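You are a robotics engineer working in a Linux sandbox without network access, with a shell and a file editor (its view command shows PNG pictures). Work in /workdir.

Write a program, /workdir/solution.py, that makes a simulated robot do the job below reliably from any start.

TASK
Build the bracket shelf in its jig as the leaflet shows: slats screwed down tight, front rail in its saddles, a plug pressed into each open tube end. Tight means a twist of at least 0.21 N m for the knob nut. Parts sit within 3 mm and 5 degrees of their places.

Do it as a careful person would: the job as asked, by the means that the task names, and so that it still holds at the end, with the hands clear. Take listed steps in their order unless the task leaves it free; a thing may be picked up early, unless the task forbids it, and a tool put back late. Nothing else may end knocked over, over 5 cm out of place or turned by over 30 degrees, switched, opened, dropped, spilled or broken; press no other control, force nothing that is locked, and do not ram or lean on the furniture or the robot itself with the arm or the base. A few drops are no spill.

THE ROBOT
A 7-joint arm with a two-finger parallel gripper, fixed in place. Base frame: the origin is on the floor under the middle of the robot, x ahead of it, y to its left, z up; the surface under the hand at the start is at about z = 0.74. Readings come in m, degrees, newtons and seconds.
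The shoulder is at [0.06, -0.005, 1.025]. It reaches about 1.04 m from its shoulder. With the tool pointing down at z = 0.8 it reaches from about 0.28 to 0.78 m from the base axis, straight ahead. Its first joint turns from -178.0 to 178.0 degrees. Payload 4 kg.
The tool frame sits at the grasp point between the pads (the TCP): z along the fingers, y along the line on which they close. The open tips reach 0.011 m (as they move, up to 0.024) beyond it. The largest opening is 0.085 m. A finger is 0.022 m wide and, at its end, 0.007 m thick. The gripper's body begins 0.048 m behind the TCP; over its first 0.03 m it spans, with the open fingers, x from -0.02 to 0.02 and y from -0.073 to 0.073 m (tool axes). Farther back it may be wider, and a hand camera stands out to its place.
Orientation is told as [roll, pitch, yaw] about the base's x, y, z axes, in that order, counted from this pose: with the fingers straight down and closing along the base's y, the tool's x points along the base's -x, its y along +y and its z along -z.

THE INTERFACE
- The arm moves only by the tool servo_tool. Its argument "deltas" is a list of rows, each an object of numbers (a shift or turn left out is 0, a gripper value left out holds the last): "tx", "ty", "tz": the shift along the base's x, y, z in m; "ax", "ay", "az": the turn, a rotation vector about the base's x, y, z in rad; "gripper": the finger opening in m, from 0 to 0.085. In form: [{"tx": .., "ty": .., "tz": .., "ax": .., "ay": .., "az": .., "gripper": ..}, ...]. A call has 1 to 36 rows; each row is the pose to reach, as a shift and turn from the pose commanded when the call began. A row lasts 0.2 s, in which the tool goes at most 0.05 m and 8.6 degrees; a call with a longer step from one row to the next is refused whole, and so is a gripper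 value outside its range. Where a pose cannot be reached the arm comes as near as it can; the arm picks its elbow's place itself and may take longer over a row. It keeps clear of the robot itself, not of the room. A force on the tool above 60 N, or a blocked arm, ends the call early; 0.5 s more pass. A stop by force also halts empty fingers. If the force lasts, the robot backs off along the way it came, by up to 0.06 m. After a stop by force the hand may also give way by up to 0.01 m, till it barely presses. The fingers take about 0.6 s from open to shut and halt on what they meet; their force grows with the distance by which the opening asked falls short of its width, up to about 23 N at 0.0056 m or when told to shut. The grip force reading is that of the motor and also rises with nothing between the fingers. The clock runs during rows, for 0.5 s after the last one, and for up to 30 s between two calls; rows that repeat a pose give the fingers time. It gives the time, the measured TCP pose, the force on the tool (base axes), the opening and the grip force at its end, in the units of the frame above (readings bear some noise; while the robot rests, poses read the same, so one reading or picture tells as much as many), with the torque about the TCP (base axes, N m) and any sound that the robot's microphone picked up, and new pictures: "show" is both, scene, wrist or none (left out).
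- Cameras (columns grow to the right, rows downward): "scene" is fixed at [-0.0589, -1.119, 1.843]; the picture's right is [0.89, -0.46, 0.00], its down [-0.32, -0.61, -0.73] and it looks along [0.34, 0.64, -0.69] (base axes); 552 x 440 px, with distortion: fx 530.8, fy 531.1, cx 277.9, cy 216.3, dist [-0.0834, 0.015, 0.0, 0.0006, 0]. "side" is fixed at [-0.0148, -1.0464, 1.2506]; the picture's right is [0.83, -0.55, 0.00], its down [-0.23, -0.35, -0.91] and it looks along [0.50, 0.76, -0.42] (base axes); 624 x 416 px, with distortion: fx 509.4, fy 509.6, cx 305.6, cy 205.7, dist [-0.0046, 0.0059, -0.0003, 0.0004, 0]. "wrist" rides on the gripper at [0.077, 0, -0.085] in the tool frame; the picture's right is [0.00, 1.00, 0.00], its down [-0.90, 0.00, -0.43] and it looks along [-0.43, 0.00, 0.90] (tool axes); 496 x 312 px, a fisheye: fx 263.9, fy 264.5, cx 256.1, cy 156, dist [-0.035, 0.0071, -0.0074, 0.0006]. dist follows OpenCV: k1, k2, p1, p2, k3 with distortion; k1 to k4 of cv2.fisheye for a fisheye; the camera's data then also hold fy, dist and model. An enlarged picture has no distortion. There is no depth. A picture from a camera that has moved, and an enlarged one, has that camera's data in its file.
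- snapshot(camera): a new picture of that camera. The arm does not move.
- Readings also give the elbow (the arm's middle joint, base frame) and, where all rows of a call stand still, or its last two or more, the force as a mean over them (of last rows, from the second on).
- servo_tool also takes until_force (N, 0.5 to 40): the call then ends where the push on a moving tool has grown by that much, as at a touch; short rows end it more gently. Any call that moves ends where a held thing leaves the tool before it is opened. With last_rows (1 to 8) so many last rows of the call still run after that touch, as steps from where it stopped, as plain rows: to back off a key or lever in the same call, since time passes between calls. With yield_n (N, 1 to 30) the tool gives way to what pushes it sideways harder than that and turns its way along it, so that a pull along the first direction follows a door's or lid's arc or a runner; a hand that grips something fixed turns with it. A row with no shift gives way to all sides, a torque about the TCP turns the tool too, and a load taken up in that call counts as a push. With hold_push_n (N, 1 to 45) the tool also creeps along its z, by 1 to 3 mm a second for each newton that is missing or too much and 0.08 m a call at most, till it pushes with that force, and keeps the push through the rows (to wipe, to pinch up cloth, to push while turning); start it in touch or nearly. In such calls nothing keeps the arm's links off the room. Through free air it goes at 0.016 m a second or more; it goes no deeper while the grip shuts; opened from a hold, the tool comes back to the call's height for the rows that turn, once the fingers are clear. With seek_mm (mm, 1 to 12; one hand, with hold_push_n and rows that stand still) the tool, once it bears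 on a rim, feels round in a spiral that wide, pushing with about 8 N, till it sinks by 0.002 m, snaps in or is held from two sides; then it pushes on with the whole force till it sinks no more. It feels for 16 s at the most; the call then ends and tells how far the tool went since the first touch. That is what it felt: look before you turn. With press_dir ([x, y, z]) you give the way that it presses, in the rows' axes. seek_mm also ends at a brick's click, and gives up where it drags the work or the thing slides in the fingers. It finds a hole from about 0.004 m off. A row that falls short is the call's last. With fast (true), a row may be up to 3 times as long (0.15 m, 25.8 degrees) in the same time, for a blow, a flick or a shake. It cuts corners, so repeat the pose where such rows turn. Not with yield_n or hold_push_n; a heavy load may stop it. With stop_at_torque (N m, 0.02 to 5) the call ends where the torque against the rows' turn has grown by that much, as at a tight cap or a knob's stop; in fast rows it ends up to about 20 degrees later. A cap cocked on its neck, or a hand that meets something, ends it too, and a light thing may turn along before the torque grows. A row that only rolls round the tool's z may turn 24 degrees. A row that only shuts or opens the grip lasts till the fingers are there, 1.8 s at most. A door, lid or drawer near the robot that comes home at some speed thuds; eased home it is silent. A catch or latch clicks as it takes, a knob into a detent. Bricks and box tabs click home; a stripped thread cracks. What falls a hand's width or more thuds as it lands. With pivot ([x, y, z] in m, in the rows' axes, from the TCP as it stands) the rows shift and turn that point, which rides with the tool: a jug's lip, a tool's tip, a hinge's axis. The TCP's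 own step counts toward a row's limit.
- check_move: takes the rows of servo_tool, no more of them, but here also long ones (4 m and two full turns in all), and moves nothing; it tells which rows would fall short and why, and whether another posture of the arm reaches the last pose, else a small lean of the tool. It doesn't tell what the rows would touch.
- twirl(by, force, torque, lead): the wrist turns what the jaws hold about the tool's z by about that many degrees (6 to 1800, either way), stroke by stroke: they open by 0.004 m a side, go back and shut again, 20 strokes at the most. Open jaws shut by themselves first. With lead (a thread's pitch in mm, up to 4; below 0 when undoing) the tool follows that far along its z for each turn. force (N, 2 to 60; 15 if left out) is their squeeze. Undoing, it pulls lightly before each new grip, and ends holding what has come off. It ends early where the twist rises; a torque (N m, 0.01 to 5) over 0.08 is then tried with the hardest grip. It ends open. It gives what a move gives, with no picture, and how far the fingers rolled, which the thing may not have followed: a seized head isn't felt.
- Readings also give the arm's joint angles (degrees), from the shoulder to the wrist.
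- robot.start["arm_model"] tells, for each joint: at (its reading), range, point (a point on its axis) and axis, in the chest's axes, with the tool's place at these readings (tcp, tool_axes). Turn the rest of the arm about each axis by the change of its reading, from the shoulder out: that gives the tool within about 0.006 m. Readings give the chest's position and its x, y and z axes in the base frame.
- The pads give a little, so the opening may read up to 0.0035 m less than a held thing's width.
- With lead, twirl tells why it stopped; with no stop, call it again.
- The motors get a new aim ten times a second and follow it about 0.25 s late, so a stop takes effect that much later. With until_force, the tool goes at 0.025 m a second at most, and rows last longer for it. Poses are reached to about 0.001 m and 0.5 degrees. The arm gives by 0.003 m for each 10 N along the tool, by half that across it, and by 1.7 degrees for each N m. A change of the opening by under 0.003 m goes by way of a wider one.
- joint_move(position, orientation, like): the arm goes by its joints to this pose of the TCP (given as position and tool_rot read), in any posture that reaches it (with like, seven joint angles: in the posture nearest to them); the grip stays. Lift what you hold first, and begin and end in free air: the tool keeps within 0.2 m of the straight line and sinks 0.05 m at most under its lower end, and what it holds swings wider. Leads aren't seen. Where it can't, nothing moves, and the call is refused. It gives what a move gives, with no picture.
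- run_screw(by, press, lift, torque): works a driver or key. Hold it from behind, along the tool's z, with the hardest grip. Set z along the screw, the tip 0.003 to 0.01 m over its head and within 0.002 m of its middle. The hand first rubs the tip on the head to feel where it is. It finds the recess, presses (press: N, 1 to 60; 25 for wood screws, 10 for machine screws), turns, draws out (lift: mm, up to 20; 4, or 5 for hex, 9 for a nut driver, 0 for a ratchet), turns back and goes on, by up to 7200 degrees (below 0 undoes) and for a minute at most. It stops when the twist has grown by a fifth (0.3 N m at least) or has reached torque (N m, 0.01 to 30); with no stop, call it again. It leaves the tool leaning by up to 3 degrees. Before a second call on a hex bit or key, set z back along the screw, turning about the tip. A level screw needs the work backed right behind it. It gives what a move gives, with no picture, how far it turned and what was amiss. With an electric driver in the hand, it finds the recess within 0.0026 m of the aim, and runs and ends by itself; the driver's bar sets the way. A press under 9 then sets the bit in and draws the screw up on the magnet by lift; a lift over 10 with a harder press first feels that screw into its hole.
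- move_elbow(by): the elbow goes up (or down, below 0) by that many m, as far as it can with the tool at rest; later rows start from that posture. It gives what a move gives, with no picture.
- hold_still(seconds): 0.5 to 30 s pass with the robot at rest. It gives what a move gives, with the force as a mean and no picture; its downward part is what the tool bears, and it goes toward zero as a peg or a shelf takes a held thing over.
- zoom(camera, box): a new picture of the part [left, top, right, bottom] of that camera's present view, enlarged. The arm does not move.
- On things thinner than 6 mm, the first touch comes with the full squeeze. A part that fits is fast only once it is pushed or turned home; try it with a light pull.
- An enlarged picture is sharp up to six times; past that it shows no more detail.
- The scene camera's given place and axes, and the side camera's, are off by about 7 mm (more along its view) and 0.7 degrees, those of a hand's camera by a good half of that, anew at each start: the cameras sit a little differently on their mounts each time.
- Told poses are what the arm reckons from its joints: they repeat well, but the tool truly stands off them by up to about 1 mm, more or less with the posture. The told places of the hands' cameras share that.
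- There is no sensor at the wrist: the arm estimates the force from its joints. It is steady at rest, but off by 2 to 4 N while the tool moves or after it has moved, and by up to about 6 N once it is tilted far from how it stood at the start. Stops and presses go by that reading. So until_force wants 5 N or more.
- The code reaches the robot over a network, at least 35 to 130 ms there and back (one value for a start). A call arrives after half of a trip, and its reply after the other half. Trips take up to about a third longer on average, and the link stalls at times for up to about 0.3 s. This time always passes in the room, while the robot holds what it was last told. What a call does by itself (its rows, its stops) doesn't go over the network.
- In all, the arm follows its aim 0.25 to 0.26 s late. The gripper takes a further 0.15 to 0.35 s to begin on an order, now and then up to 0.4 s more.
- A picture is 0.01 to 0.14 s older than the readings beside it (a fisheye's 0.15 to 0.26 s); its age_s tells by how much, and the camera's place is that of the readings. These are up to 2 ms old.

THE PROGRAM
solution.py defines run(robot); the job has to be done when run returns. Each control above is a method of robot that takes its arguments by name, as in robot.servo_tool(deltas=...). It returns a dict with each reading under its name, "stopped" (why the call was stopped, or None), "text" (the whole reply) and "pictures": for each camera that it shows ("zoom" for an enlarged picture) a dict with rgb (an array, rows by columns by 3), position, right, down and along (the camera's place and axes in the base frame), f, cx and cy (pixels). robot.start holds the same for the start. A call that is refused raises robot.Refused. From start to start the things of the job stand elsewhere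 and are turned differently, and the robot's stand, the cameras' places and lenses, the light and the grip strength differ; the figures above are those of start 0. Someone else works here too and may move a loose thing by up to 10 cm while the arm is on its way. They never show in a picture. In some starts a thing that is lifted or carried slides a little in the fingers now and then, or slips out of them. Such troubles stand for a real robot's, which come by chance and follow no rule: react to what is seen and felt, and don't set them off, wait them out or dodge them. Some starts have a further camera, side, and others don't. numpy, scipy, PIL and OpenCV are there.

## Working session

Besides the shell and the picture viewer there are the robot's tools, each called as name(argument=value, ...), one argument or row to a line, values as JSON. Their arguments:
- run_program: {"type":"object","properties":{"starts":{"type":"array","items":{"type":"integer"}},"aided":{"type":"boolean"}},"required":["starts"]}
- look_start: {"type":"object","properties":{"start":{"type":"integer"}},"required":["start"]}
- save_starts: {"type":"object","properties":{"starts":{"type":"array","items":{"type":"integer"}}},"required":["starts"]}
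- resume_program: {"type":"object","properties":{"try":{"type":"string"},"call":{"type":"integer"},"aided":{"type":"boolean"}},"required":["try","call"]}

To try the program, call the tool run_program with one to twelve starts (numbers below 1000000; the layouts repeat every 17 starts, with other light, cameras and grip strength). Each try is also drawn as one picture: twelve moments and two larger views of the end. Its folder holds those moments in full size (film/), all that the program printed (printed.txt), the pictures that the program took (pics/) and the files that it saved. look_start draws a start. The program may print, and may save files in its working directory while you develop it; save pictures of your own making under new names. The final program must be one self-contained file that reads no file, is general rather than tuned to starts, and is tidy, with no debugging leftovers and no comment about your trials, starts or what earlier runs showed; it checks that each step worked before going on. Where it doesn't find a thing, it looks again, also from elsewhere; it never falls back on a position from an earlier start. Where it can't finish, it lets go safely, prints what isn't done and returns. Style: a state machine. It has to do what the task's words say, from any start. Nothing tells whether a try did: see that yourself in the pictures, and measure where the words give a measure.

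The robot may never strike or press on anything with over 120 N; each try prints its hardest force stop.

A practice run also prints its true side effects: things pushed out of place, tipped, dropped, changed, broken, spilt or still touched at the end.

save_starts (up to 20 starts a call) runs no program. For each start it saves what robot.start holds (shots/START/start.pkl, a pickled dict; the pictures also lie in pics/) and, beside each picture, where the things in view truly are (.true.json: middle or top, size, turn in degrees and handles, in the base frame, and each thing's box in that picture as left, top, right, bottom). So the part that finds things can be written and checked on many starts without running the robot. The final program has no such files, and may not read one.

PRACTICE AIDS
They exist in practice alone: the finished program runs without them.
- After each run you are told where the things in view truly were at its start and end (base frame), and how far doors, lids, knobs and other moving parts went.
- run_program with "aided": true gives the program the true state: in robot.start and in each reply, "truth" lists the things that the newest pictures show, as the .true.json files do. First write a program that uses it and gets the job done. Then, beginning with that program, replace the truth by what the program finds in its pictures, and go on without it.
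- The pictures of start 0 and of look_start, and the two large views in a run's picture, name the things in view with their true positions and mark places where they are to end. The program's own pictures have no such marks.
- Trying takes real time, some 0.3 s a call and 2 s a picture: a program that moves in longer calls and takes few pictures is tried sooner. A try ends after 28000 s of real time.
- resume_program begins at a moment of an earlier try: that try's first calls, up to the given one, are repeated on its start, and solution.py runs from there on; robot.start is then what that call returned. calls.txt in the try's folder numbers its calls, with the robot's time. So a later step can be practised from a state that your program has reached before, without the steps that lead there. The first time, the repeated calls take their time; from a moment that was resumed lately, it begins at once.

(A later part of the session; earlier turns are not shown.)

```bash
cd /workdir; cat src/i_machine.py src/g_hand.py
```

```text
# ---------------------------------------------------------------- the state machine

State = enum.Enum("State", "ORIENT PREPARE CHOOSE FETCH REARRANGE FIT SECURE CHECK RECOVER SEARCH INSPECT FINISH END")


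class Job:
    """Each state is a method that gives the next state; a setback leads to RECOVER."""

    TRIES = 10      # for each step

    def __init__(self, robot):
        self.arm = Arm(robot)
        self.bench = Bench(self.arm)
        self.finder = Finder(self.bench)
        self.hand = Hand(self.finder)
        self.steps = leaflet(self.hand)
        self.step, self.oriented = self.steps[0], False

    def run(self, state=State.ORIENT):
        while state is not State.END:
            try:
                state = getattr(self, state.name.lower())()
            except Setback as setback:
                print(f"{self.step.name}: {setback}")
                state = self.try_again(State.RECOVER if self.oriented else State.ORIENT)

    def try_again(self, state):
        self.step.tries += 1
        return state if self.step.tries < self.TRIES else State.FINISH

    def orient(self):
        """Finds the jig and everything on the bench; each new try looks from elsewhere."""
        arm, tries = self.arm, self.step.tries
        cameras = sorted(arm.robot.start["pictures"])
        camera = cameras[tries % len(cameras)]
        if tries:
            arm.line(shift(y=0.12 * (-1) ** tries) @ arm.aim)
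        self.finder.spot_jig(arm.call("snapshot", camera=camera)["pictures"][camera])
        self.finder.survey()
        self.oriented = True
        return State.SEARCH if any(map(self.bench.missing, LAID_OUT)) else State.PREPARE

    def prepare(self):
        """Moves the small parts that the rest of the shelf would hang over."""
        bench, hand = self.bench, self.hand
        shelf = [Thing(step.kind.shape, step.seat) for step in self.steps if not step.done and not step.kind.small]
        for part in bench.loose(KNOBS) + bench.loose(PLUGS):
            above = part.middle + np.arange(0, 0.25, 0.01)[:, None] * UP
            if any(thing.distance(above).min() < 0.06 and thing.middle[2] > part.middle[2] + 0.05 for thing in shelf):
                if hand.pick(part, HANDY[part.kind]):
                    hand.put_down(*shelf)
                else:
                    hand.make_way(part, *shelf)
        return State.CHOOSE

    def choose(self):
        """Takes the first step that is not done, and a part for it."""
        self.step = step = next((step for step in self.steps if not step.done), self.steps[-1])
        if step.done:
            return State.INSPECT
        parts = self.bench.loose(step.kind)
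        if not parts:
            raise Setback(f"no {step.kind.name} is in sight")
        step.part = min(parts, key=lambda part: (not step.at_seat(part.place), step.preference(part)))
        step.caught &= step.at_seat(step.part.place)
        return State.SECURE if step.caught else State.FETCH

    def fetch(self):
        return State.FIT if self.step.fetch() else State.REARRANGE

    def rearrange(self):
        """Makes way for a part that cannot be taken as it lies."""
        if not self.hand.make_way(self.step.part):
            raise Setback(f"the {self.step.kind.name} cannot be reached")
        return self.try_again(State.CHOOSE)

    def fit(self):
        self.step.fit()
        return State.SECURE

    def secure(self):
        self.step.secure()
        return State.CHECK

    def check(self):
        step = self.step
        if not step.check():
            raise Setback(f"the {step.kind.name} is not seen at its place")
        step.done, step.part.loose = True, False
        return State.CHOOSE

    def recover(self):
        self.free_hand()
        return State.SEARCH

    def search(self):
        """Brings what is known of the bench up to date."""
        base = self.step.base
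        if base and base.done:
            base.secure()
            if not base.check():
                base.reopen()
        self.finder.search()
        return State.PREPARE

    def inspect(self):
        """Looks whether the rail, which nothing holds down, has stayed in its saddles."""
        if not self.step.base.check():
            raise Setback("the rail has left its saddles")
        return State.FINISH

    def finish(self):
        """Leaves the hand empty and clear of the work, and says what is not done."""
        arm = self.arm
        with contextlib.suppress(Setback):
            if self.oriented:
                self.free_hand()
        with contextlib.suppress(Setback):
            if arm.held:
                arm.feel(raised(arm.aim, -0.4), 6)
                self.hand.release()
        for step in self.steps:
            if not step.done:
                print(f"not done: {step.name}")
        return State.END

    def free_hand(self):
        arm = self.arm
        self.hand.clear(self.step.away(arm.tool @ inv(arm.grasp)) if arm.held else UP)


def run(robot):
    Job(robot).run()
# ---------------------------------------------------------------- handling parts

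def from_above(point, yaw, width):
    """A grasp straight down with the fingertips at a point and the camera towards yaw."""
    return pose(point) @ turn("z", yaw) @ DOWN @ shift(z=-fingertip(width))


def over_floor(tool, balls):
    """Whether the hand stays above the floor of the frame that its pose is given in."""
    return slant(tool) < 70 and (apply(tool, balls[:, :3])[:, 2] - balls[:, 3]).min() > 0.5 * MM


class Grip:
    """A way to take a part.

    A grasp is a demerit and the pose of the tool in the part's frame. The hand comes with
    that opening, takes a last look from hover away, and shuts on that width.
    """

    def __init__(self, grasps, width, opening, hover):
        self.grasps, self.width, self.opening, self.hover = grasps, width, opening, hover

    def suiting(self, rest, allowed):
        """This grip with only the grasps whose pose is allowed once the part is at rest; the more upright there, the better."""
        grasps = [(demerit + (slant(rest @ grasp) / 15) ** 2, grasp) for demerit, grasp in self.grasps if allowed(rest @ grasp)]
        return Grip(grasps, self.width, self.opening, self.hover)


def pinches(frames, depths, width, opening, hover):
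    """A roomy and a tight grip that close along the y of one of some frames.

    They come from any side, and have the fingertips one of some depths past the frame's origin.
    """
    grasps = [(4 * i + 4 * j, frame @ turn("y", tilt) @ from_above((0, 0, -depth * MM), yaw, width))
              for i, frame in enumerate(frames) for j, depth in enumerate(depths) for tilt in range(0, 360, 15) for yaw in (0, 180)]
    return [Grip(grasps, width, opening, hover), Grip(grasps, width, width + 0.006, hover)]


BRACKET_BY_SIDE = Grip([(abs(tilt) + yaw / 45, shift(-0.076, 0, 0.1875) @ turn("x", 90 * face) @ turn("y", tilt)
                         @ from_above((0, 0, (abs(tilt) / 5.5 - 9.5) * MM), yaw, 0.025))
                        for yaw in (0, 180) for face in (1, -1) for tilt in (0, -15, 15, -30, 30)], 0.025, 0.045, 0.1)
BRACKET_BY_TOP = Grip([(0, from_above((-0.076, 0, 0.179), 0, 0.025))], 0.025, 0.06, 0.09)
SLAT_BY_EDGES = Grip([(2 * i + 6 * j, from_above((x, 0, z), 0, 0.055))
                      for i, x in enumerate((0.032, 0.05, 0.01)) for j, z in enumerate((0.003, 0.0075))], 0.055, 0.065, 0.08)
RAIL_BY_MIDDLE = Grip([(8 * i, from_above((x, 0, 0.008), 0, 0.025)) for i, x in enumerate((0, 0.03))], 0.025, 0.042, 0.1)
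KNOB_BY_HEAD = Grip([(0, from_above((0, 0, 0.009), yaw, 0.029)) for yaw in (90, -90)], 0.029, 0.045, 0.06)
PLUG_BY_TOP = Grip([(0, from_above((0, 0, 0.002), 0, 0.025))], 0.025, 0.042, 0.05)
PLUG_ASLANT = Grip([(0, shift(-0.003, 0, 0.0105) @ turn("y", 50) @ from_above((0, 0, 0), 180, 0.025))], 0.025, 0.042, 0.05)
PLUG_BY_SIDE = Grip([(0, shift(-0.0095, 0, 0.0135) @ turn("y", 90) @ from_above((0, 0, 0), 180, 0.025))], 0.025, 0.042, 0.05)
PLUG_AGAINST_TUBE = Grip([(0, shift(0.0057, 0, -0.0048) @ turn("y", 70) @ from_above((0, 0, 0), yaw, 0.04))
                          for yaw in (90, -90)], 0.04, 0.052, 0.04)

# The grip that a part is laid ready for, and the grips for one that lies awkwardly.
HANDY = {BRACKETS: BRACKET_BY_SIDE, SLATS: SLAT_BY_EDGES, RAILS: RAIL_BY_MIDDLE, KNOBS: KNOB_BY_HEAD, PLUGS: PLUG_BY_SIDE}
ANYHOW = {
    BRACKETS: pinches([shift(x, 0, 0.1875) @ turn("x", roll) for x in (-0.076, -0.11, -0.036) for roll in (90, 0)]
                      + [shift(z=z) @ turn("z", spin) for z in (0.145, 0.1) for spin in (90, 0)], (9, 4), 0.025, 0.045, 0.1),
    SLATS: pinches([shift(x, 0, 0.0075) for x in (0, 0.04, 0.075)], (4, 0), 0.055, 0.065, 0.08)
    + pinches([shift(x, y, 0.0075) @ turn("x", 90) for x in (0, 0.04, 0.075) for y in (-0.015, 0.015)], (8,), 0.015, 0.032, 0.08),
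    RAILS: pinches([shift(x, 0, 0.0125) @ turn("x", roll) for x in (0, 0.035, 0.07) for roll in (0, 90)], (8, 3), 0.025, 0.042, 0.1),
    KNOBS: pinches([shift(z=z) @ turn("z", spin) for z in (0.0155, 0.012) for spin in (90, 0)], (7, 2), 0.029, 0.04, 0.06)
    + pinches([shift(z=0.0105) @ turn("x", 90)], (7, 2), 0.021, 0.036, 0.06),
    PLUGS: pinches([shift(z=z) for z in (0.0055, 0.0095, 0.0015)], (7, 3, 0), 0.025, 0.042, 0.05)
    + pinches([shift(z=-0.0015) @ turn("x", 90)], (7, 3), 0.025, 0.042, 0.05),
}


class Hand:
    """Picks parts up, keeps an eye on them, and lets them go."""

    def __init__(self, finder):
        self.finder, self.bench, self.arm = finder, finder.bench, finder.arm
        self.origin = None      # the place that the held part was taken from
        self.put_back = None    # a part for which no better place has just been found

    def choices(self, part, grip, goals=()):
        """Pairs of the part's place and a grasp on it that is clear of other things; first the handiest, here and at one of the goals."""
        bench, gap, options = self.bench, self.bench.planner.hand_gap, []
        wide, shut, floor = hand_balls(grip.opening), hand_balls(grip.width), inv(bench.jig.place)
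        for place, (demerit, grasp) in itertools.product(spun(part.place, part.kind.symmetry), grip.grasps):
            tool = place @ grasp
            if over_floor(floor @ tool, shut) and over_floor(floor @ tool, wide):
                down = [tool @ shift(z=-back) for back in (grip.hover, 0.6 * grip.hover, 0.03, 0.015, 0)]
                up = [raised(tool, height) for height in (0, 0.025, 0.05)]
                room = min(gap(down, wide, bench.things(bench.top)).min(), gap(up, shut, bench.things(part, bench.top)).min())
                if room > 1.2 * MM:
                    options.append((demerit + 60 / (room / MM + 1) + (slant(tool) / 15) ** 2, [down[0], tool, up[-1]], place, grasp))
        costed = (((penalty + bench.cost(way, [[raised(goal @ grasp, 0.05), goal @ grasp] for goal in goals])), place, grasp)
                  for penalty, way, place, grasp in sorted(options, key=lambda option: option[0]))
        reachable = itertools.islice((option for option in costed if np.isfinite(option[0])), 12)
        return [option[1:] for option in sorted(reachable, key=lambda option: option[0])]

    def pick(self, part, grip, goals=(), away=UP):
        """Takes a part that is to go to one of some places, after a last look at it; tells whether the grip can get at it."""
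        arm, bench, name = self.arm, self.bench, part.kind.name
        for place, grasp in [] if bench.buried(part) else self.choices(part, grip, goals)[:4]:
            arm.open_to(grip.opening)
            tool = place @ grasp
            if bench.get_to([tool @ shift(z=-grip.hover), tool, raised(tool, 0.05)]):
                break
        else:
            return False
        part.place, part.doubtful, expected = place, True, part.middle
        if not self.finder.confirm(part, [arm.look(part.corners)], 2.5) or norm(part.middle - expected) > 0.012:
            raise Setback(f"the {name} is no longer where it was seen")
        tool = part.place @ grasp
        arm.line(tool @ shift(z=-0.035))
        if arm.feel(tool, 10):
            self.back_out(tool, grip, f"the fingers met something beside the {name}")
        arm.open_to(0)
        if not -0.004 < arm.opening - grip.width < 0.003:
            self.back_out(tool, grip, f"the fingers shut to {arm.opening / MM:.0f} mm on the {name}")
        self.origin, part.doubtful = part.place, False
        bench.parts.remove(part)
        bench.fixtures += [Thing(POCKET, holder.place) for holder in bench.fixtures
                           if holder.shape is PEDESTAL and apart(holder.place, part.place)[0] < 0.01]
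        arm.held, arm.grasp = part, grasp @ pose((inv(tool) @ arm.tool)[:3, 3] * [1, 0, 1])
        arm.line(pose(0.05 * away) @ arm.aim, step=0.012)
        return True

    def back_out(self, tool, grip, reason):
        """Gives up a grasp, and leaves the way the hand came."""
        self.arm.open_to(grip.opening)
        self.arm.line(tool @ shift(z=-grip.hover), step=0.015)
        raise Setback(reason)

    def reach(self, places, grip):
        """Brings the open fingers round a seated part, which is at any of some places."""
        arm = self.arm
        ways = [[place @ grasp @ shift(z=-back) for back in (0.04, 0)] for place in places for demerit, grasp in grip.grasps if not demerit]
        way = min(ways, key=self.bench.cost)
        arm.open_to(grip.opening)
        self.bench.go(way)
        if arm.feel(way[-1], 10):
            self.back_out(way[-1], grip, "the fingers met something")

    def carry(self, places, offset):
        """Brings the held part near the handiest of some places, the tool offset along its own axes; gives that place."""
        ways = [[place @ self.arm.grasp @ pose(offset), place @ self.arm.grasp] for place in places]
        best = int(np.argmin([self.bench.cost(way) for way in ways]))
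        self.bench.go(ways[best])
        return places[best]

    def check_grasp(self, view):
        """Corrects how the held part sits in the fingers, where it may have slid or pivoted."""
        arm, part = self.arm, self.arm.held
        expected, pads = arm.aim @ inv(arm.grasp), arm.aim @ shift(z=0.015)

        def fitted(sag, pivot, doubts, reaches, handicap):
            guess = pads @ shift(z=sag * MM) @ turn("y", pivot) @ inv(pads) @ expected
            doubt = doubts[0], 0.5, doubts[1], 0.5, doubts[2], 10 if part.kind is KNOBS else 1
            place, agreement, _ = fit_edges([view], part.shape, guess, doubt, reaches, axes=pads)
            return agreement - handicap, place

        fits = [fitted(0, 0, (1.5, 0.4, 1), (3, 2, 1, 0.7), 0)]
        if fits[0][0] < (0.8 if part.kind is PLUGS else 0.65) or apart(fits[0][1], expected)[0] > 0.0013:
            fits += [fitted(sag, 0, (1, 1, 1), (2, 1, 0.7), 0.05) for sag in range(2, 10, 2)]
            fits += [fitted(sag, pivot, (4, 3, 4), (8, 5, 3, 2, 1, 0.7), 0.08) for sag in (0, 5) for pivot in (0, -8, 8)]
        merit, place = max(fits, key=lambda pair: pair[0])
        slid = slid_along([view], part.shape, place)
        if merit > 0.35 or slid is not place:
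            part.place, arm.grasp = slid, inv(slid) @ arm.aim
        if part.place is not place:
            raise Setback(f"the {part.kind.name} has shifted in the fingers")

    def lower(self, place, above, force):
        """Sets the held part down from that far above a place; tells how far short of it the part has stopped."""
        arm = self.arm
        goal = place @ arm.grasp
        arm.settle(raised(goal, above))
        arm.feel(raised(goal, -0.003), force, step=0.004)
        return arm.short_of(goal, -UP)

    def hand_over(self):
        """Counts the held part as lying where it now is."""
        arm = self.arm
        if arm.held:
            arm.held.place = arm.tool @ inv(arm.grasp)
            self.bench.parts.append(arm.held)
            arm.held = None

    def release(self, back=0.05):
        """Opens the fingers and draws them back."""
        arm = self.arm
        self.hand_over()
        arm.open_to(min(arm.opening + 0.016, 0.065))
        arm.line(arm.aim @ shift(z=-back), step=0.015)

    def free_place(self, rest, spacing):
        """A new place where the held part can lie on the bench the way rest says, handy for this grasp and for the next; or None."""
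        arm, bench, kind = self.arm, self.bench, self.arm.held.kind
        balls, others = arm.balls(arm.opening + 0.02), bench.things(bench.top)
        handy = HANDY[kind].suiting(rest, lambda tool: slant(tool) < 40).grasps
        next_grasp = min(handy, key=lambda pair: pair[0], default=(0, arm.grasp))[1]
        best = np.inf, None
        for rank, places in enumerate(bench.free_places(kind, rest, spacing)):
            if 2 * rank > best[0] - 10:
                break
            for place in places:
                way, onward = ([raised(tool, 0.05), tool, tool @ shift(z=-back)]
                               for tool, back in ((place @ arm.grasp, 0.05), (place @ next_grasp, 0.12)))
                if norm(place - self.origin) > 0.03 and bench.planner.hand_gap(way + onward, balls, others).min() > 0.375 * spacing:
                    best = min(best, (2 * rank + bench.cost(way, [onward]), place), key=lambda pair: pair[0])
        return best[1]

    def put_down(self, *to_come):
        """Lays the held part on the bench, clear of things to come and as handily as its grasp allows; or else where it was taken."""
        arm, part = self.arm, self.arm.held
        rests = [twin for rest in part.kind.rests for twin in spun(rest, part.kind.symmetry)
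                 if over_floor(raised(twin @ arm.grasp, 0.003), hand_balls(arm.opening))]
        with self.bench.keeping_clear_of(*to_come):
            places = (self.free_place(rest, spacing) for rest in rests for spacing in (0.04, 0.02))
            place = next((place for place in places if place is not None), self.origin)
        self.bench.go([raised(place @ arm.grasp, 0.05), place @ arm.grasp])
        self.lower(place, 0.025, 6)
        self.release()
        part.place = place

    def take_anyhow(self, part):
        """Takes a part in whatever way lets it be laid down most handily; tells whether it can be got at."""
        for rest, grip in itertools.product(part.kind.rests, ANYHOW[part.kind]):
            balls = hand_balls(grip.width)
            if self.pick(part, grip.suiting(rest, lambda tool: over_floor(tool, balls))):
                return True
        return False

    def drag(self, part):
        """Presses the shut fingertips on a part and draws it into the open; tells whether they can get at it."""
        arm, bench, balls = self.arm, self.bench, hand_balls(0)
        top = max(apply(part.place, part.shape.points(0.006)), key=lambda point: point[2] - norm((point - part.middle)[:2]))
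        tools = [pose(top) @ turn("z", yaw) @ turn("y", tilt) @ from_above((0, 0, 0), 0, 0)
                 for yaw in range(0, 360, 30) for tilt in (0, 20, -20, 40, -40, 55, -55)]
        stroke = (0, 0.03), (0, 0.004), (0.5, 0.004), (1, 0.004), (1, 0.03)
        arm.open_to(0)
        for slide in bench.slides(part)[:8]:
            ways = [[pose(share * slide + height * UP) @ tool for share, height in stroke] for tool in tools]
            free = [way for way in ways if bench.planner.hand_gap(way, balls, bench.things(part, bench.top)).min() > 2 * MM]
            way = min(free, key=lambda way: bench.cost(way) + (slant(way[0]) / 15) ** 2, default=None)
            if way and bench.get_to(way):
                break
        else:
            return False
        if arm.feel(raised(way[1], -0.012), 6, step=0.003):
            arm.follow(between(arm.aim, pose(slide) @ arm.aim, 0.004, 1), hold_push_n=8, press_dir=(-UP).tolist())
            arm.aim, part.place = arm.tool, pose(slide) @ part.place
        arm.line(raised(arm.aim, 0.03))
        bench.withdraw()
        arm.open_to(0.06)
        return True

    def make_way(self, part, *to_come):
        """Lays a part or one that is heaped with it in the open, small ones first, or drags one there; tells whether any can be got at."""
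        heap = sorted(self.bench.heap(part), key=lambda other: not other.kind.small)
        takeable = [other for other in heap if other is not self.put_back]
        moved = next(filter(self.take_anyhow, takeable), None) or next(filter(self.drag, heap), None)
        self.put_back = None
        if self.arm.held:
            self.put_down(*to_come)
            self.put_back = moved if moved.place is self.origin else None
        if moved and not self.finder.identify(moved):
            raise Setback(f"the {moved.kind.name} is not where it was left")
        return moved is not None

    def clear(self, away):
        """Gets the hand empty and into the open; what it holds is first drawn away in that direction."""
        arm = self.arm
        if arm.held:
            arm.feel(pose(0.04 * away) @ arm.aim, 15)
            self.put_down()
        elif arm.shut:
            arm.open_to(min(arm.opening + 0.016, 0.065))
        self.bench.withdraw()
```

```bash
cd /workdir; cat src/c_arm.py dev/x6.py dev/show.py
```

```text
# ---------------------------------------------------------------- the arm's geometry

UPPER_ARM, FOREARM, HAND = 0.4208, 0.3143, 0.3095
DOWN = turn("x", 180)               # fingers down, camera towards +x
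LEVEL_READING = turn("y", 180)      # the tool when its orientation reads zero
MOUNT = pose((0.077, 0, -0.085), np.array([[0, 1, 0], [-0.9026, 0, -0.4305], [-0.4305, 0, 0.9026]]).T)


def slant(tool):
    """By how many degrees the fingers are turned away from straight down."""
    return np.degrees(np.arccos(np.clip(-tool[2, 2], -1, 1)))


def fingertip(opening):
    """How far the fingertips reach beyond the TCP."""
    return np.sqrt(0.05715 ** 2 - (opening / 2 - 0.0065) ** 2) - 0.0334


def hand_shape(opening):
    """Fingers, linkage and palm in the tool's frame."""
    side, tip = opening / 2 / MM, fingertip(opening) / MM
    halves = [(-11, 11, side, side + 7, tip - 38, tip, 0), (-9, 9, side + 7, side + 14, tip - 44, tip - 6, 0),
              (-15, 15, side, side + 30, tip - 56, tip - 38, 0), (-20, 20, side, 62 + side / 4, -48, tip - 60, 0),
              (-20, 20, 0, 62 + side / 4, -95, -48, 0)]
    return Shape([box for half in halves for box in mirrored(half)], spacing=200)


def pad_edges(opening):
    """The far edge and the tip of each finger's pad, as the hand camera sees them."""
    tip = fingertip(opening) / MM
    outline = np.r_[np.c_[np.full(28, -11), np.linspace(tip - 33, tip - 6, 28)], np.c_[np.linspace(-6, 6, 20), np.full(20, tip)]]
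    normals = np.repeat([[-1, 0], [0, 1]], [28, 20], axis=0)
    return Shape([(-20, 20, -60, 60, -95, -60, 0)],
                 [rim(shift(y=side * opening / 2) @ turn("x", side * 90), outline * [1, side], normals * [1, side], hole=False)
                  for side in (1, -1)], box_edges=False)


def hand_balls(opening):
    """Balls (x, y, z, radius) that fill the whole hand with its camera and wrist."""
    fingers = hand_shape(opening).points(0.014)
    balls = [(0, 0, z, 38) for z in range(-125, -260, -18)] + [(0, 0, -280, 44), (0, 0, -310, 50)]
    balls += [(x, y, -100, 18) for x in (-16, 16) for y in (-16, 16)]
    balls += [(-44, y, z, 14) for y in (-9, 9) for z in (-92, -110)]
    balls += [(82, y, -100, 18) for y in (-6, 6)] + [(55, 0, -112, 10)]
    balls += [(58, y, -150, 21) for y in (-30, -10, 10, 30)]
    return np.vstack([np.c_[fingers, np.zeros(len(fingers))], np.array(balls) * MM])


def _rotations(axis, angles):
    return Rotation.from_rotvec(np.outer(angles, np.eye(3)["xyz".index(axis)])).as_matrix()


class Kinematics:
    """Joint angles (degrees) and poses of the tool, each from the other."""

    FLIP = np.diag([-1.0, -1.0, 1.0])
    SWIVELS = np.radians(np.arange(-90, 91, 6.0))[:, None]

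    def __init__(self, start):
        model = start["arm_model"]
        chest = pose(start["chest position"], np.array(start["chest axes"]).T)
        self.points = apply(chest, model["point"])
        self.axes = np.array(model["axis"]) @ chest[:3, :3].T
        self.axes /= norm(self.axes, axis=1)[:, None]
        self.readings, self.limits = np.array(model["at"]), np.array(model["range"])
        self.tool = chest @ pose(model["tcp"], Rotation.from_matrix(np.array(model["tool_axes"]).T).as_matrix())
        self.shoulder = np.r_[self.points[0, :2], self.points[1, 2]]

    def forward(self, joints):
        """The tool's poses and the elbow's places for rows of joint angles."""
        changes = np.radians(np.atleast_2d(joints) - self.readings)
        frames = [np.tile(np.eye(4), (len(changes), 1, 1))]
        for point, axis, change in zip(self.points, self.axes, changes.T):
            step = frames[0].copy()
            step[:, :3, :3] = Rotation.from_rotvec(np.outer(change, axis)).as_matrix()
            step[:, :3, 3] = point - step[:, :3, :3] @ point
            frames.append(frames[-1] @ step)
        return frames[-1] @ self.tool, (frames[3] @ np.r_[self.points[3], 1])[:, :3]

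    def refine(self, joints, tool):
        """The joint angles nearest to the given ones that reach a pose exactly."""
        for _ in range(4):
            tools, _ = self.forward(joints + np.vstack([np.zeros(7), 0.1 * np.eye(7)]))
            misses = np.array([np.r_[tool[:3, 3] - t[:3, 3], 0.3 * rotation_between(t, tool)] for t in tools])
            slope = (misses[0] - misses[1:]).T / 0.1
            joints = joints + slope.T @ np.linalg.solve(slope @ slope.T + 2e-8 * np.eye(6), misses[0])
        return joints

    def postures(self, tool):
        """Joint angles that about reach a pose, for each swivel of the elbow and either bend of the wrist."""
        line = tool[:3, 3] - HAND * tool[:3, 2] - self.shoulder
        reach = norm(line)
        if not 0.2 < reach < UPPER_ARM + FOREARM - 0.006:
            return None
        ahead = line / reach
        side = np.cross(ahead, [0, 0, 1]) / np.hypot(*ahead[:2])
        lift = np.arccos((UPPER_ARM ** 2 + reach ** 2 - FOREARM ** 2) / (2 * UPPER_ARM * reach))
        out = np.cos(self.SWIVELS) * np.cross(side, ahead) + np.sin(self.SWIVELS) * side
        upper_way = np.cos(lift) * ahead + np.sin(lift) * out
        sense = np.where(upper_way[:, :2] @ ahead[:2] < 0, -1, 1)
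        q1 = np.arctan2(sense * upper_way[:, 1], sense * upper_way[:, 0])
        q2 = sense * np.arccos(upper_way[:, 2])
        upper = _rotations("z", q1) @ _rotations("y", q2)
        fore = np.einsum("nji,nj->ni", upper, (line - UPPER_ARM * upper_way) / FOREARM)
        q3, q4 = -np.arctan2(fore[:, 1], fore[:, 0]), np.arccos(np.clip(fore[:, 2], -1, 1))
        lower = upper @ _rotations("z", -q3) @ _rotations("y", q4)
        wrist = lower.transpose(0, 2, 1) @ tool[:3, :3] @ self.FLIP
        return np.degrees(np.vstack([
            np.c_[q1, q2, q3, q4, -np.arctan2(bend * wrist[:, 1, 2], bend * wrist[:, 0, 2]),
                  bend * np.arccos(np.clip(wrist[:, 2, 2], -1, 1)),
                  -np.arctan2(bend * wrist[:, 2, 1], -bend * wrist[:, 2, 0])] for bend in (1, -1)]))

    def margins(self, joints):
        return np.minimum(joints - self.limits[:, 0], self.limits[:, 1] - joints)


class Planner:
    """Chooses postures and ways that keep the arm and what it holds clear of the things about it."""

    TRAVEL_MARGIN, FAR = 0.02, 0.06
    FARTHEST_BACK = -16     # of the second joint: a pole stands behind the shoulder

    def __init__(self, start):
        self.kinematics = Kinematics(start)
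        self.body = Thing(Shape([(-50, 50, -50, 50, -290, 60, 0), (-220, 110, -140, 140, -400, -270, 0)], spacing=500),
                          pose(self.kinematics.shoulder))
        self.random = np.random.default_rng(0)

    @staticmethod
    def gaps(centres, radii, things):
        """For each row of balls, how near they come to the things, up to what counts as far."""
        gap, reach = np.full(len(centres), Planner.FAR), Planner.FAR + np.max(radii)
        lows, highs = centres.min(axis=1) - reach, centres.max(axis=1) + reach
        for thing in things:
            near = ((highs > thing.corners.min(axis=0)) & (lows < thing.corners.max(axis=0))).all(axis=1)
            if near.any():
                gap[near] = np.minimum(gap[near], (thing.distance(centres[near]) - radii).min(axis=1))
        return gap

    def hand_gap(self, tools, balls, things):
        """For each pose of the tool, how near the balls that ride with it come to the things."""
        tools = np.asarray(tools)
        centres = balls[:, :3] @ tools[:, :3, :3].transpose(0, 2, 1) + tools[:, None, :3, 3]
        return self.gaps(centres, balls[:, 3], [*things, self.body])

    def arm_gap(self, joints, balls, things):
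        """For each posture, how near the arm's links come to the things, or the hand to the upper arm."""
        tools, elbows = self.kinematics.forward(joints)
        shoulder, wrists = self.kinematics.shoulder, tools[:, :3, 3] - HAND * tools[:, :3, 2]
        share = np.linspace(0, 1, 9)[:, None]
        fore = elbows[:, None] + share * (wrists - elbows)[:, None]
        upper = shoulder + share * (elbows - shoulder)[:, None]
        riding = balls[balls[:, 2] > -0.2][::3]
        centres = riding[:, :3] @ tools[:, :3, :3].transpose(0, 2, 1) + tools[:, None, :3, 3]
        own = (norm(centres[:, :, None] - upper[:, None], axis=3).min(axis=2) - riding[:, 3] - 0.05).min(axis=1)
        return np.minimum(self.gaps(np.hstack([fore, upper]), 0.052, things), own)

    def posture(self, tools, near, balls, things):
        """The cost and the best posture at the first of some poses from which the arm can follow the rest."""
        options = [self.kinematics.postures(tool) for tool in tools]
        if any(option is None for option in options):
            return np.inf, None
        options = np.array(options)
        margins = self.kinematics.margins(options).min(axis=0)
        smooth = np.abs(np.diff(options, axis=0, prepend=options[:1]))[..., [1, 3, 5]].max(axis=(0, 2)) < 60
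        smooth &= np.ptp(options[..., 6], axis=0) < 180
        swivel = np.abs(np.degrees(np.tile(self.kinematics.SWIVELS[:, 0], 2)))
        costs = (np.clip(22 - margins, 0, None) ** 2).sum(axis=1) / 12 + 0.25 * swivel + 25 * (options[0, :, 5] < 0)
        costs += 0.15 * np.abs(options[0] - near).max(axis=1) + 0.3 * np.clip(np.abs(options[0, :, 4]) - 90, 0, None)
        costs[(margins.min(axis=1) < 4) | ~smooth] = np.inf
        for index in np.argsort(costs)[:12]:
            if np.isfinite(costs[index]) and self.arm_gap(options[:, index], balls, things).min() > self.TRAVEL_MARGIN:
                return costs[index], self.kinematics.refine(options[0, index], tools[0])
        return np.inf, None

    def can_follow(self, joints, tools, balls, things):
        """Whether the arm can follow some poses from a posture without changing it much."""
        path = np.array(list(itertools.accumulate(tools, self.kinematics.refine, initial=joints)))
        gaps = self.arm_gap(path, balls, things)
        return (all(self.kinematics.postures(tool) is not None for tool in tools) and self.kinematics.margins(path[-1]).min() > 0
                and gaps.min() > min(gaps[0] - MM, self.TRAVEL_MARGIN))

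    def routes(self, start, goal, balls, things, risk):
        """Free ways between two postures, as postures to pass on straight lines of the joints.

        risk tells for places of the tool how bad it would be to lose hold there; each way is bent to keep that low.
        """
        # The arm may begin inside the room that is kept clear, so that is judged apart from what is solid.
        groups = [[thing for thing in things if (thing.shape is not UNSEEN) == solid] for solid in (True, False)]

        def gap(joints):
            tools, _ = self.kinematics.forward(joints)
            return np.transpose([np.minimum(self.hand_gap(tools, balls, group), self.arm_gap(joints, balls, group))
                                 for group in groups if group])

        start_gap, goal_gap = gap([start, goal])

        def free(first, second):
            line = np.linspace(first, second, int(np.abs(second - first).max() / 2) + 3)
            allowed = np.minimum(start_gap - 0.003 + 0.001 * np.abs(line - start).max(axis=1, keepdims=True),
                                 goal_gap - 0.003 + 0.001 * np.abs(line - goal).max(axis=1, keepdims=True))
            needed = np.minimum(allowed, self.TRAVEL_MARGIN)
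            return all((gap(line[part]) >= needed[part]).all() for part in (slice(2, None, 6), slice(None)))

        def usable(vias):
            path = [start, *vias, goal]
            return (all(self.kinematics.margins(via).min() > 3 and via[1] > self.FARTHEST_BACK for via in vias)
                    and all(map(free, path, path[1:])))

        def exposure(vias):
            path = np.array([start, *vias, goal])
            places = self.kinematics.forward(np.linspace(path[:-1], path[1:], 8).reshape(-1, 7))[0][:, :3, 3]
            return risk(places).reshape(8, -1).mean(axis=0) @ (np.abs(np.diff(path, axis=0)).max(axis=1) + 15)

        for vias in filter(usable, self._detours(start, goal)):
            for spread in np.geomspace(15, 2, 120 if risk else 0):
                bent = np.reshape(vias or [(start + goal) / 2], (-1, 7))
                bent = list(bent + self.random.normal(0, spread, bent.shape) * (self.random.random(bent.shape) < 0.4))
                if exposure(bent) < exposure(vias) and usable(bent):
                    vias = bent
            yield [*vias, goal]

    def legs(self, start, end):
        """The ends of pieces of a straight line of the joints, each so short that the tool goes nearly straight."""
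        places = self.kinematics.forward(np.linspace(start, end, 9))[0][:, :3, 3]
        bulge = norm(places - np.linspace(places[0], places[-1], 9), axis=1).max()
        sag = places[[0, -1], 2].min() - places[:, 2].min()
        if np.abs(end - start).max() < 75 and bulge < 0.12 and sag < 0.03:
            return [end]
        return self.legs(start, (start + end) / 2) + self.legs((start + end) / 2, end)

    def _detours(self, start, goal):
        """Postures to try on the way: none, then with the arm raised ever higher, then at random."""
        raising = np.array([0, -1, 0, 0, 0, 0, 0])
        yield []
        for height in (8, 16, 26, 38):
            yield [(start + goal) / 2 + height * raising]
            yield [start + height * raising, goal + height * raising]
        for spread in np.linspace(5, 40, 300):
            yield [start + self.random.uniform(low, high, 7) * (goal - start) + self.random.normal(0.5 * spread * raising, spread / 2)
                   for low, high in ((0, 0.5), (0.5, 1))]



def sweep(arm,tool,zig):
    arm.line(tool(0.028,0.003)); arm.settle(tool(0.0165,0.0033))
    e=inv(tool(0.0165,0.0033))@arm.tool
    if zig==0:
        rows=between(arm.aim,tool(0.009,-0.001),0.001,1)+between(tool(0.009),tool(0.002),0.002,1)
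    else:
        n=24; rows=[tool(0.0165-0.0105*k/n,0.0033-0.0048*k/n)@shift(y=zig*MM*np.sin(k*np.pi/3)/0.866) for k in range(1,n+1)]+between(tool(0.006),tool(0.002),0.002,1)
    arm.follow(rows+[tool(0.002)]*2)
    return six(e)[:3].round(1),six(inv(tool(0.002))@arm.tool)[:3].round(1)
def run(robot):
    job=Job(robot); S=job.steps; job.steps=[S[0],S[1],S[12]]; job.inspect=lambda:State.END
    job.run(); arm,hand,bench=job.arm,job.hand,job.bench; rail=S[12]; slide=0; k=0
    T=[(0,0,0),(1.5,0,0),(0,1,0),(0,-1,0),(1.5,2,0),(1.5,-2,0),(0,1.7,0),(0,-1.7,0),(1.5,3,0),(1.5,-3,0),(0,0,2),(0,0,-2),(1.5,1,2),(1.5,-1,-2),(0,0,3.5),(0,0,-3.5),(1.5,-1,3.5),(1.5,1,-3.5),(2.5,0,0),(2.5,3,0),(2.5,-3,0),(2.5,2,2),(2.5,-2,-2),(0,2.5,0),(0,-2.5,0)]
    try:
      for zig,dy,dz in T:
        st=S[13] if slide>0 else S[14]; job.step=st
        try:
            if not arm.held:
                st.part=min(bench.loose(PLUGS),key=st.preference); st.fetch()
            R=rail.seat@shift(x=slide); rail.part.place=R
            seat=hand.carry([R@inv(rail.seat)@st.seat],(0.037,0,-0.005))
            view=arm.look(np.vstack([apply(p,PLUG.corners) for p in (seat,arm.aim@inv(arm.grasp))])); hand.check_grasp(view)
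            f=max((fit_edges([view],RAIL,R@shift(x=s*MM),(2,2,0.2,0,0,0),(4,3,1.5,0.7),things=[arm.held],axes=bench.jig.place) for s in (0,-4,4,-8,8)),key=lambda f:f[1])
            mouth=f[0]@inv(R)@seat; slide=(inv(rail.seat)@f[0])[0,3]
            def tool(out,up=0.0): return raised(mouth@shift(z=out)@arm.grasp,up+dz*MM)@shift(y=dy*MM)
            arm.heard=''; e=sweep(arm,tool,zig); F=arm.reading['ft_force']
            plug=arm.aim@inv(arm.grasp); v=arm.look(apply(plug,2*PLUG.corners)); plug=arm.aim@inv(arm.grasp); SHOTS[-1]['plug']=plug; SHOTS[-1]['trial']=(zig,dy,dz)
            steps=np.arange(0.001,0.02,0.0005); c=v.contrasts(plug@shift(x=0.0125)@turn('y',90),steps); gap=steps[c.argmax()]
            print(f'zig {zig} dy {dy} dz {dz} {"L" if st is S[13] else "R"} slide {slide*1000:.1f} lat {six(inv(bench.jig.place)@f[0]@inv(R)@bench.jig.place)[0]:.1f} ag {f[1]:.2f} err',*e,f'gap {gap*1000:.1f} c {c.max():.0f}',arm.heard[:30],len(SHOTS)-1,flush=True)
            arm.line(tool(0.037,0.005)); 
            view=arm.look(np.vstack([apply(p,PLUG.corners) for p in (seat,arm.aim@inv(arm.grasp))]))
            f=max((fit_edges([view],RAIL,f[0]@shift(x=s*MM),(2,2,0.2,0,0,0),(4,3,1.5,0.7),things=[arm.held],axes=bench.jig.place) for s in range(-16,17,4)),key=lambda f:f[1])
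            slide=(inv(rail.seat)@f[0])[0,3]; rail.part.place=f[0]
        except Setback as s:
            print('setback',s); k+=1
            if k>2: break
            job.free_hand()
    finally: save()
exec(open('/workdir/dev/lib.py').read())
# usage: show.py cols scale run:idx,idx ... (idx may be negative or a:b); suffix n for no overlay
cols=int(sys.argv[1]); scale=float(sys.argv[2]); ims=[]; names=[]
for a in sys.argv[3:]:
    run,sel=a.split(':',1); V=load(run); S=V.S
    for t in sel.split(','):
        plain=t.endswith('n'); t=t.rstrip('n')
        idx=range(len(S))[slice(*[int(x) if x else None for x in t.split(':')])] if ':' in t else [int(t)%len(S)]
        for i in idx:
            items=[] if plain else [(globals()[n],p) for n,p,_ in S[i].get('fits',[]) if n in globals()]
            ims.append(draw(V[i],items,scale)); names.append(f"{run[:3]}/{run.split('start')[1]} #{S[i]['name']} c{S[i]['call']}")
mont(ims,cols,names)
```

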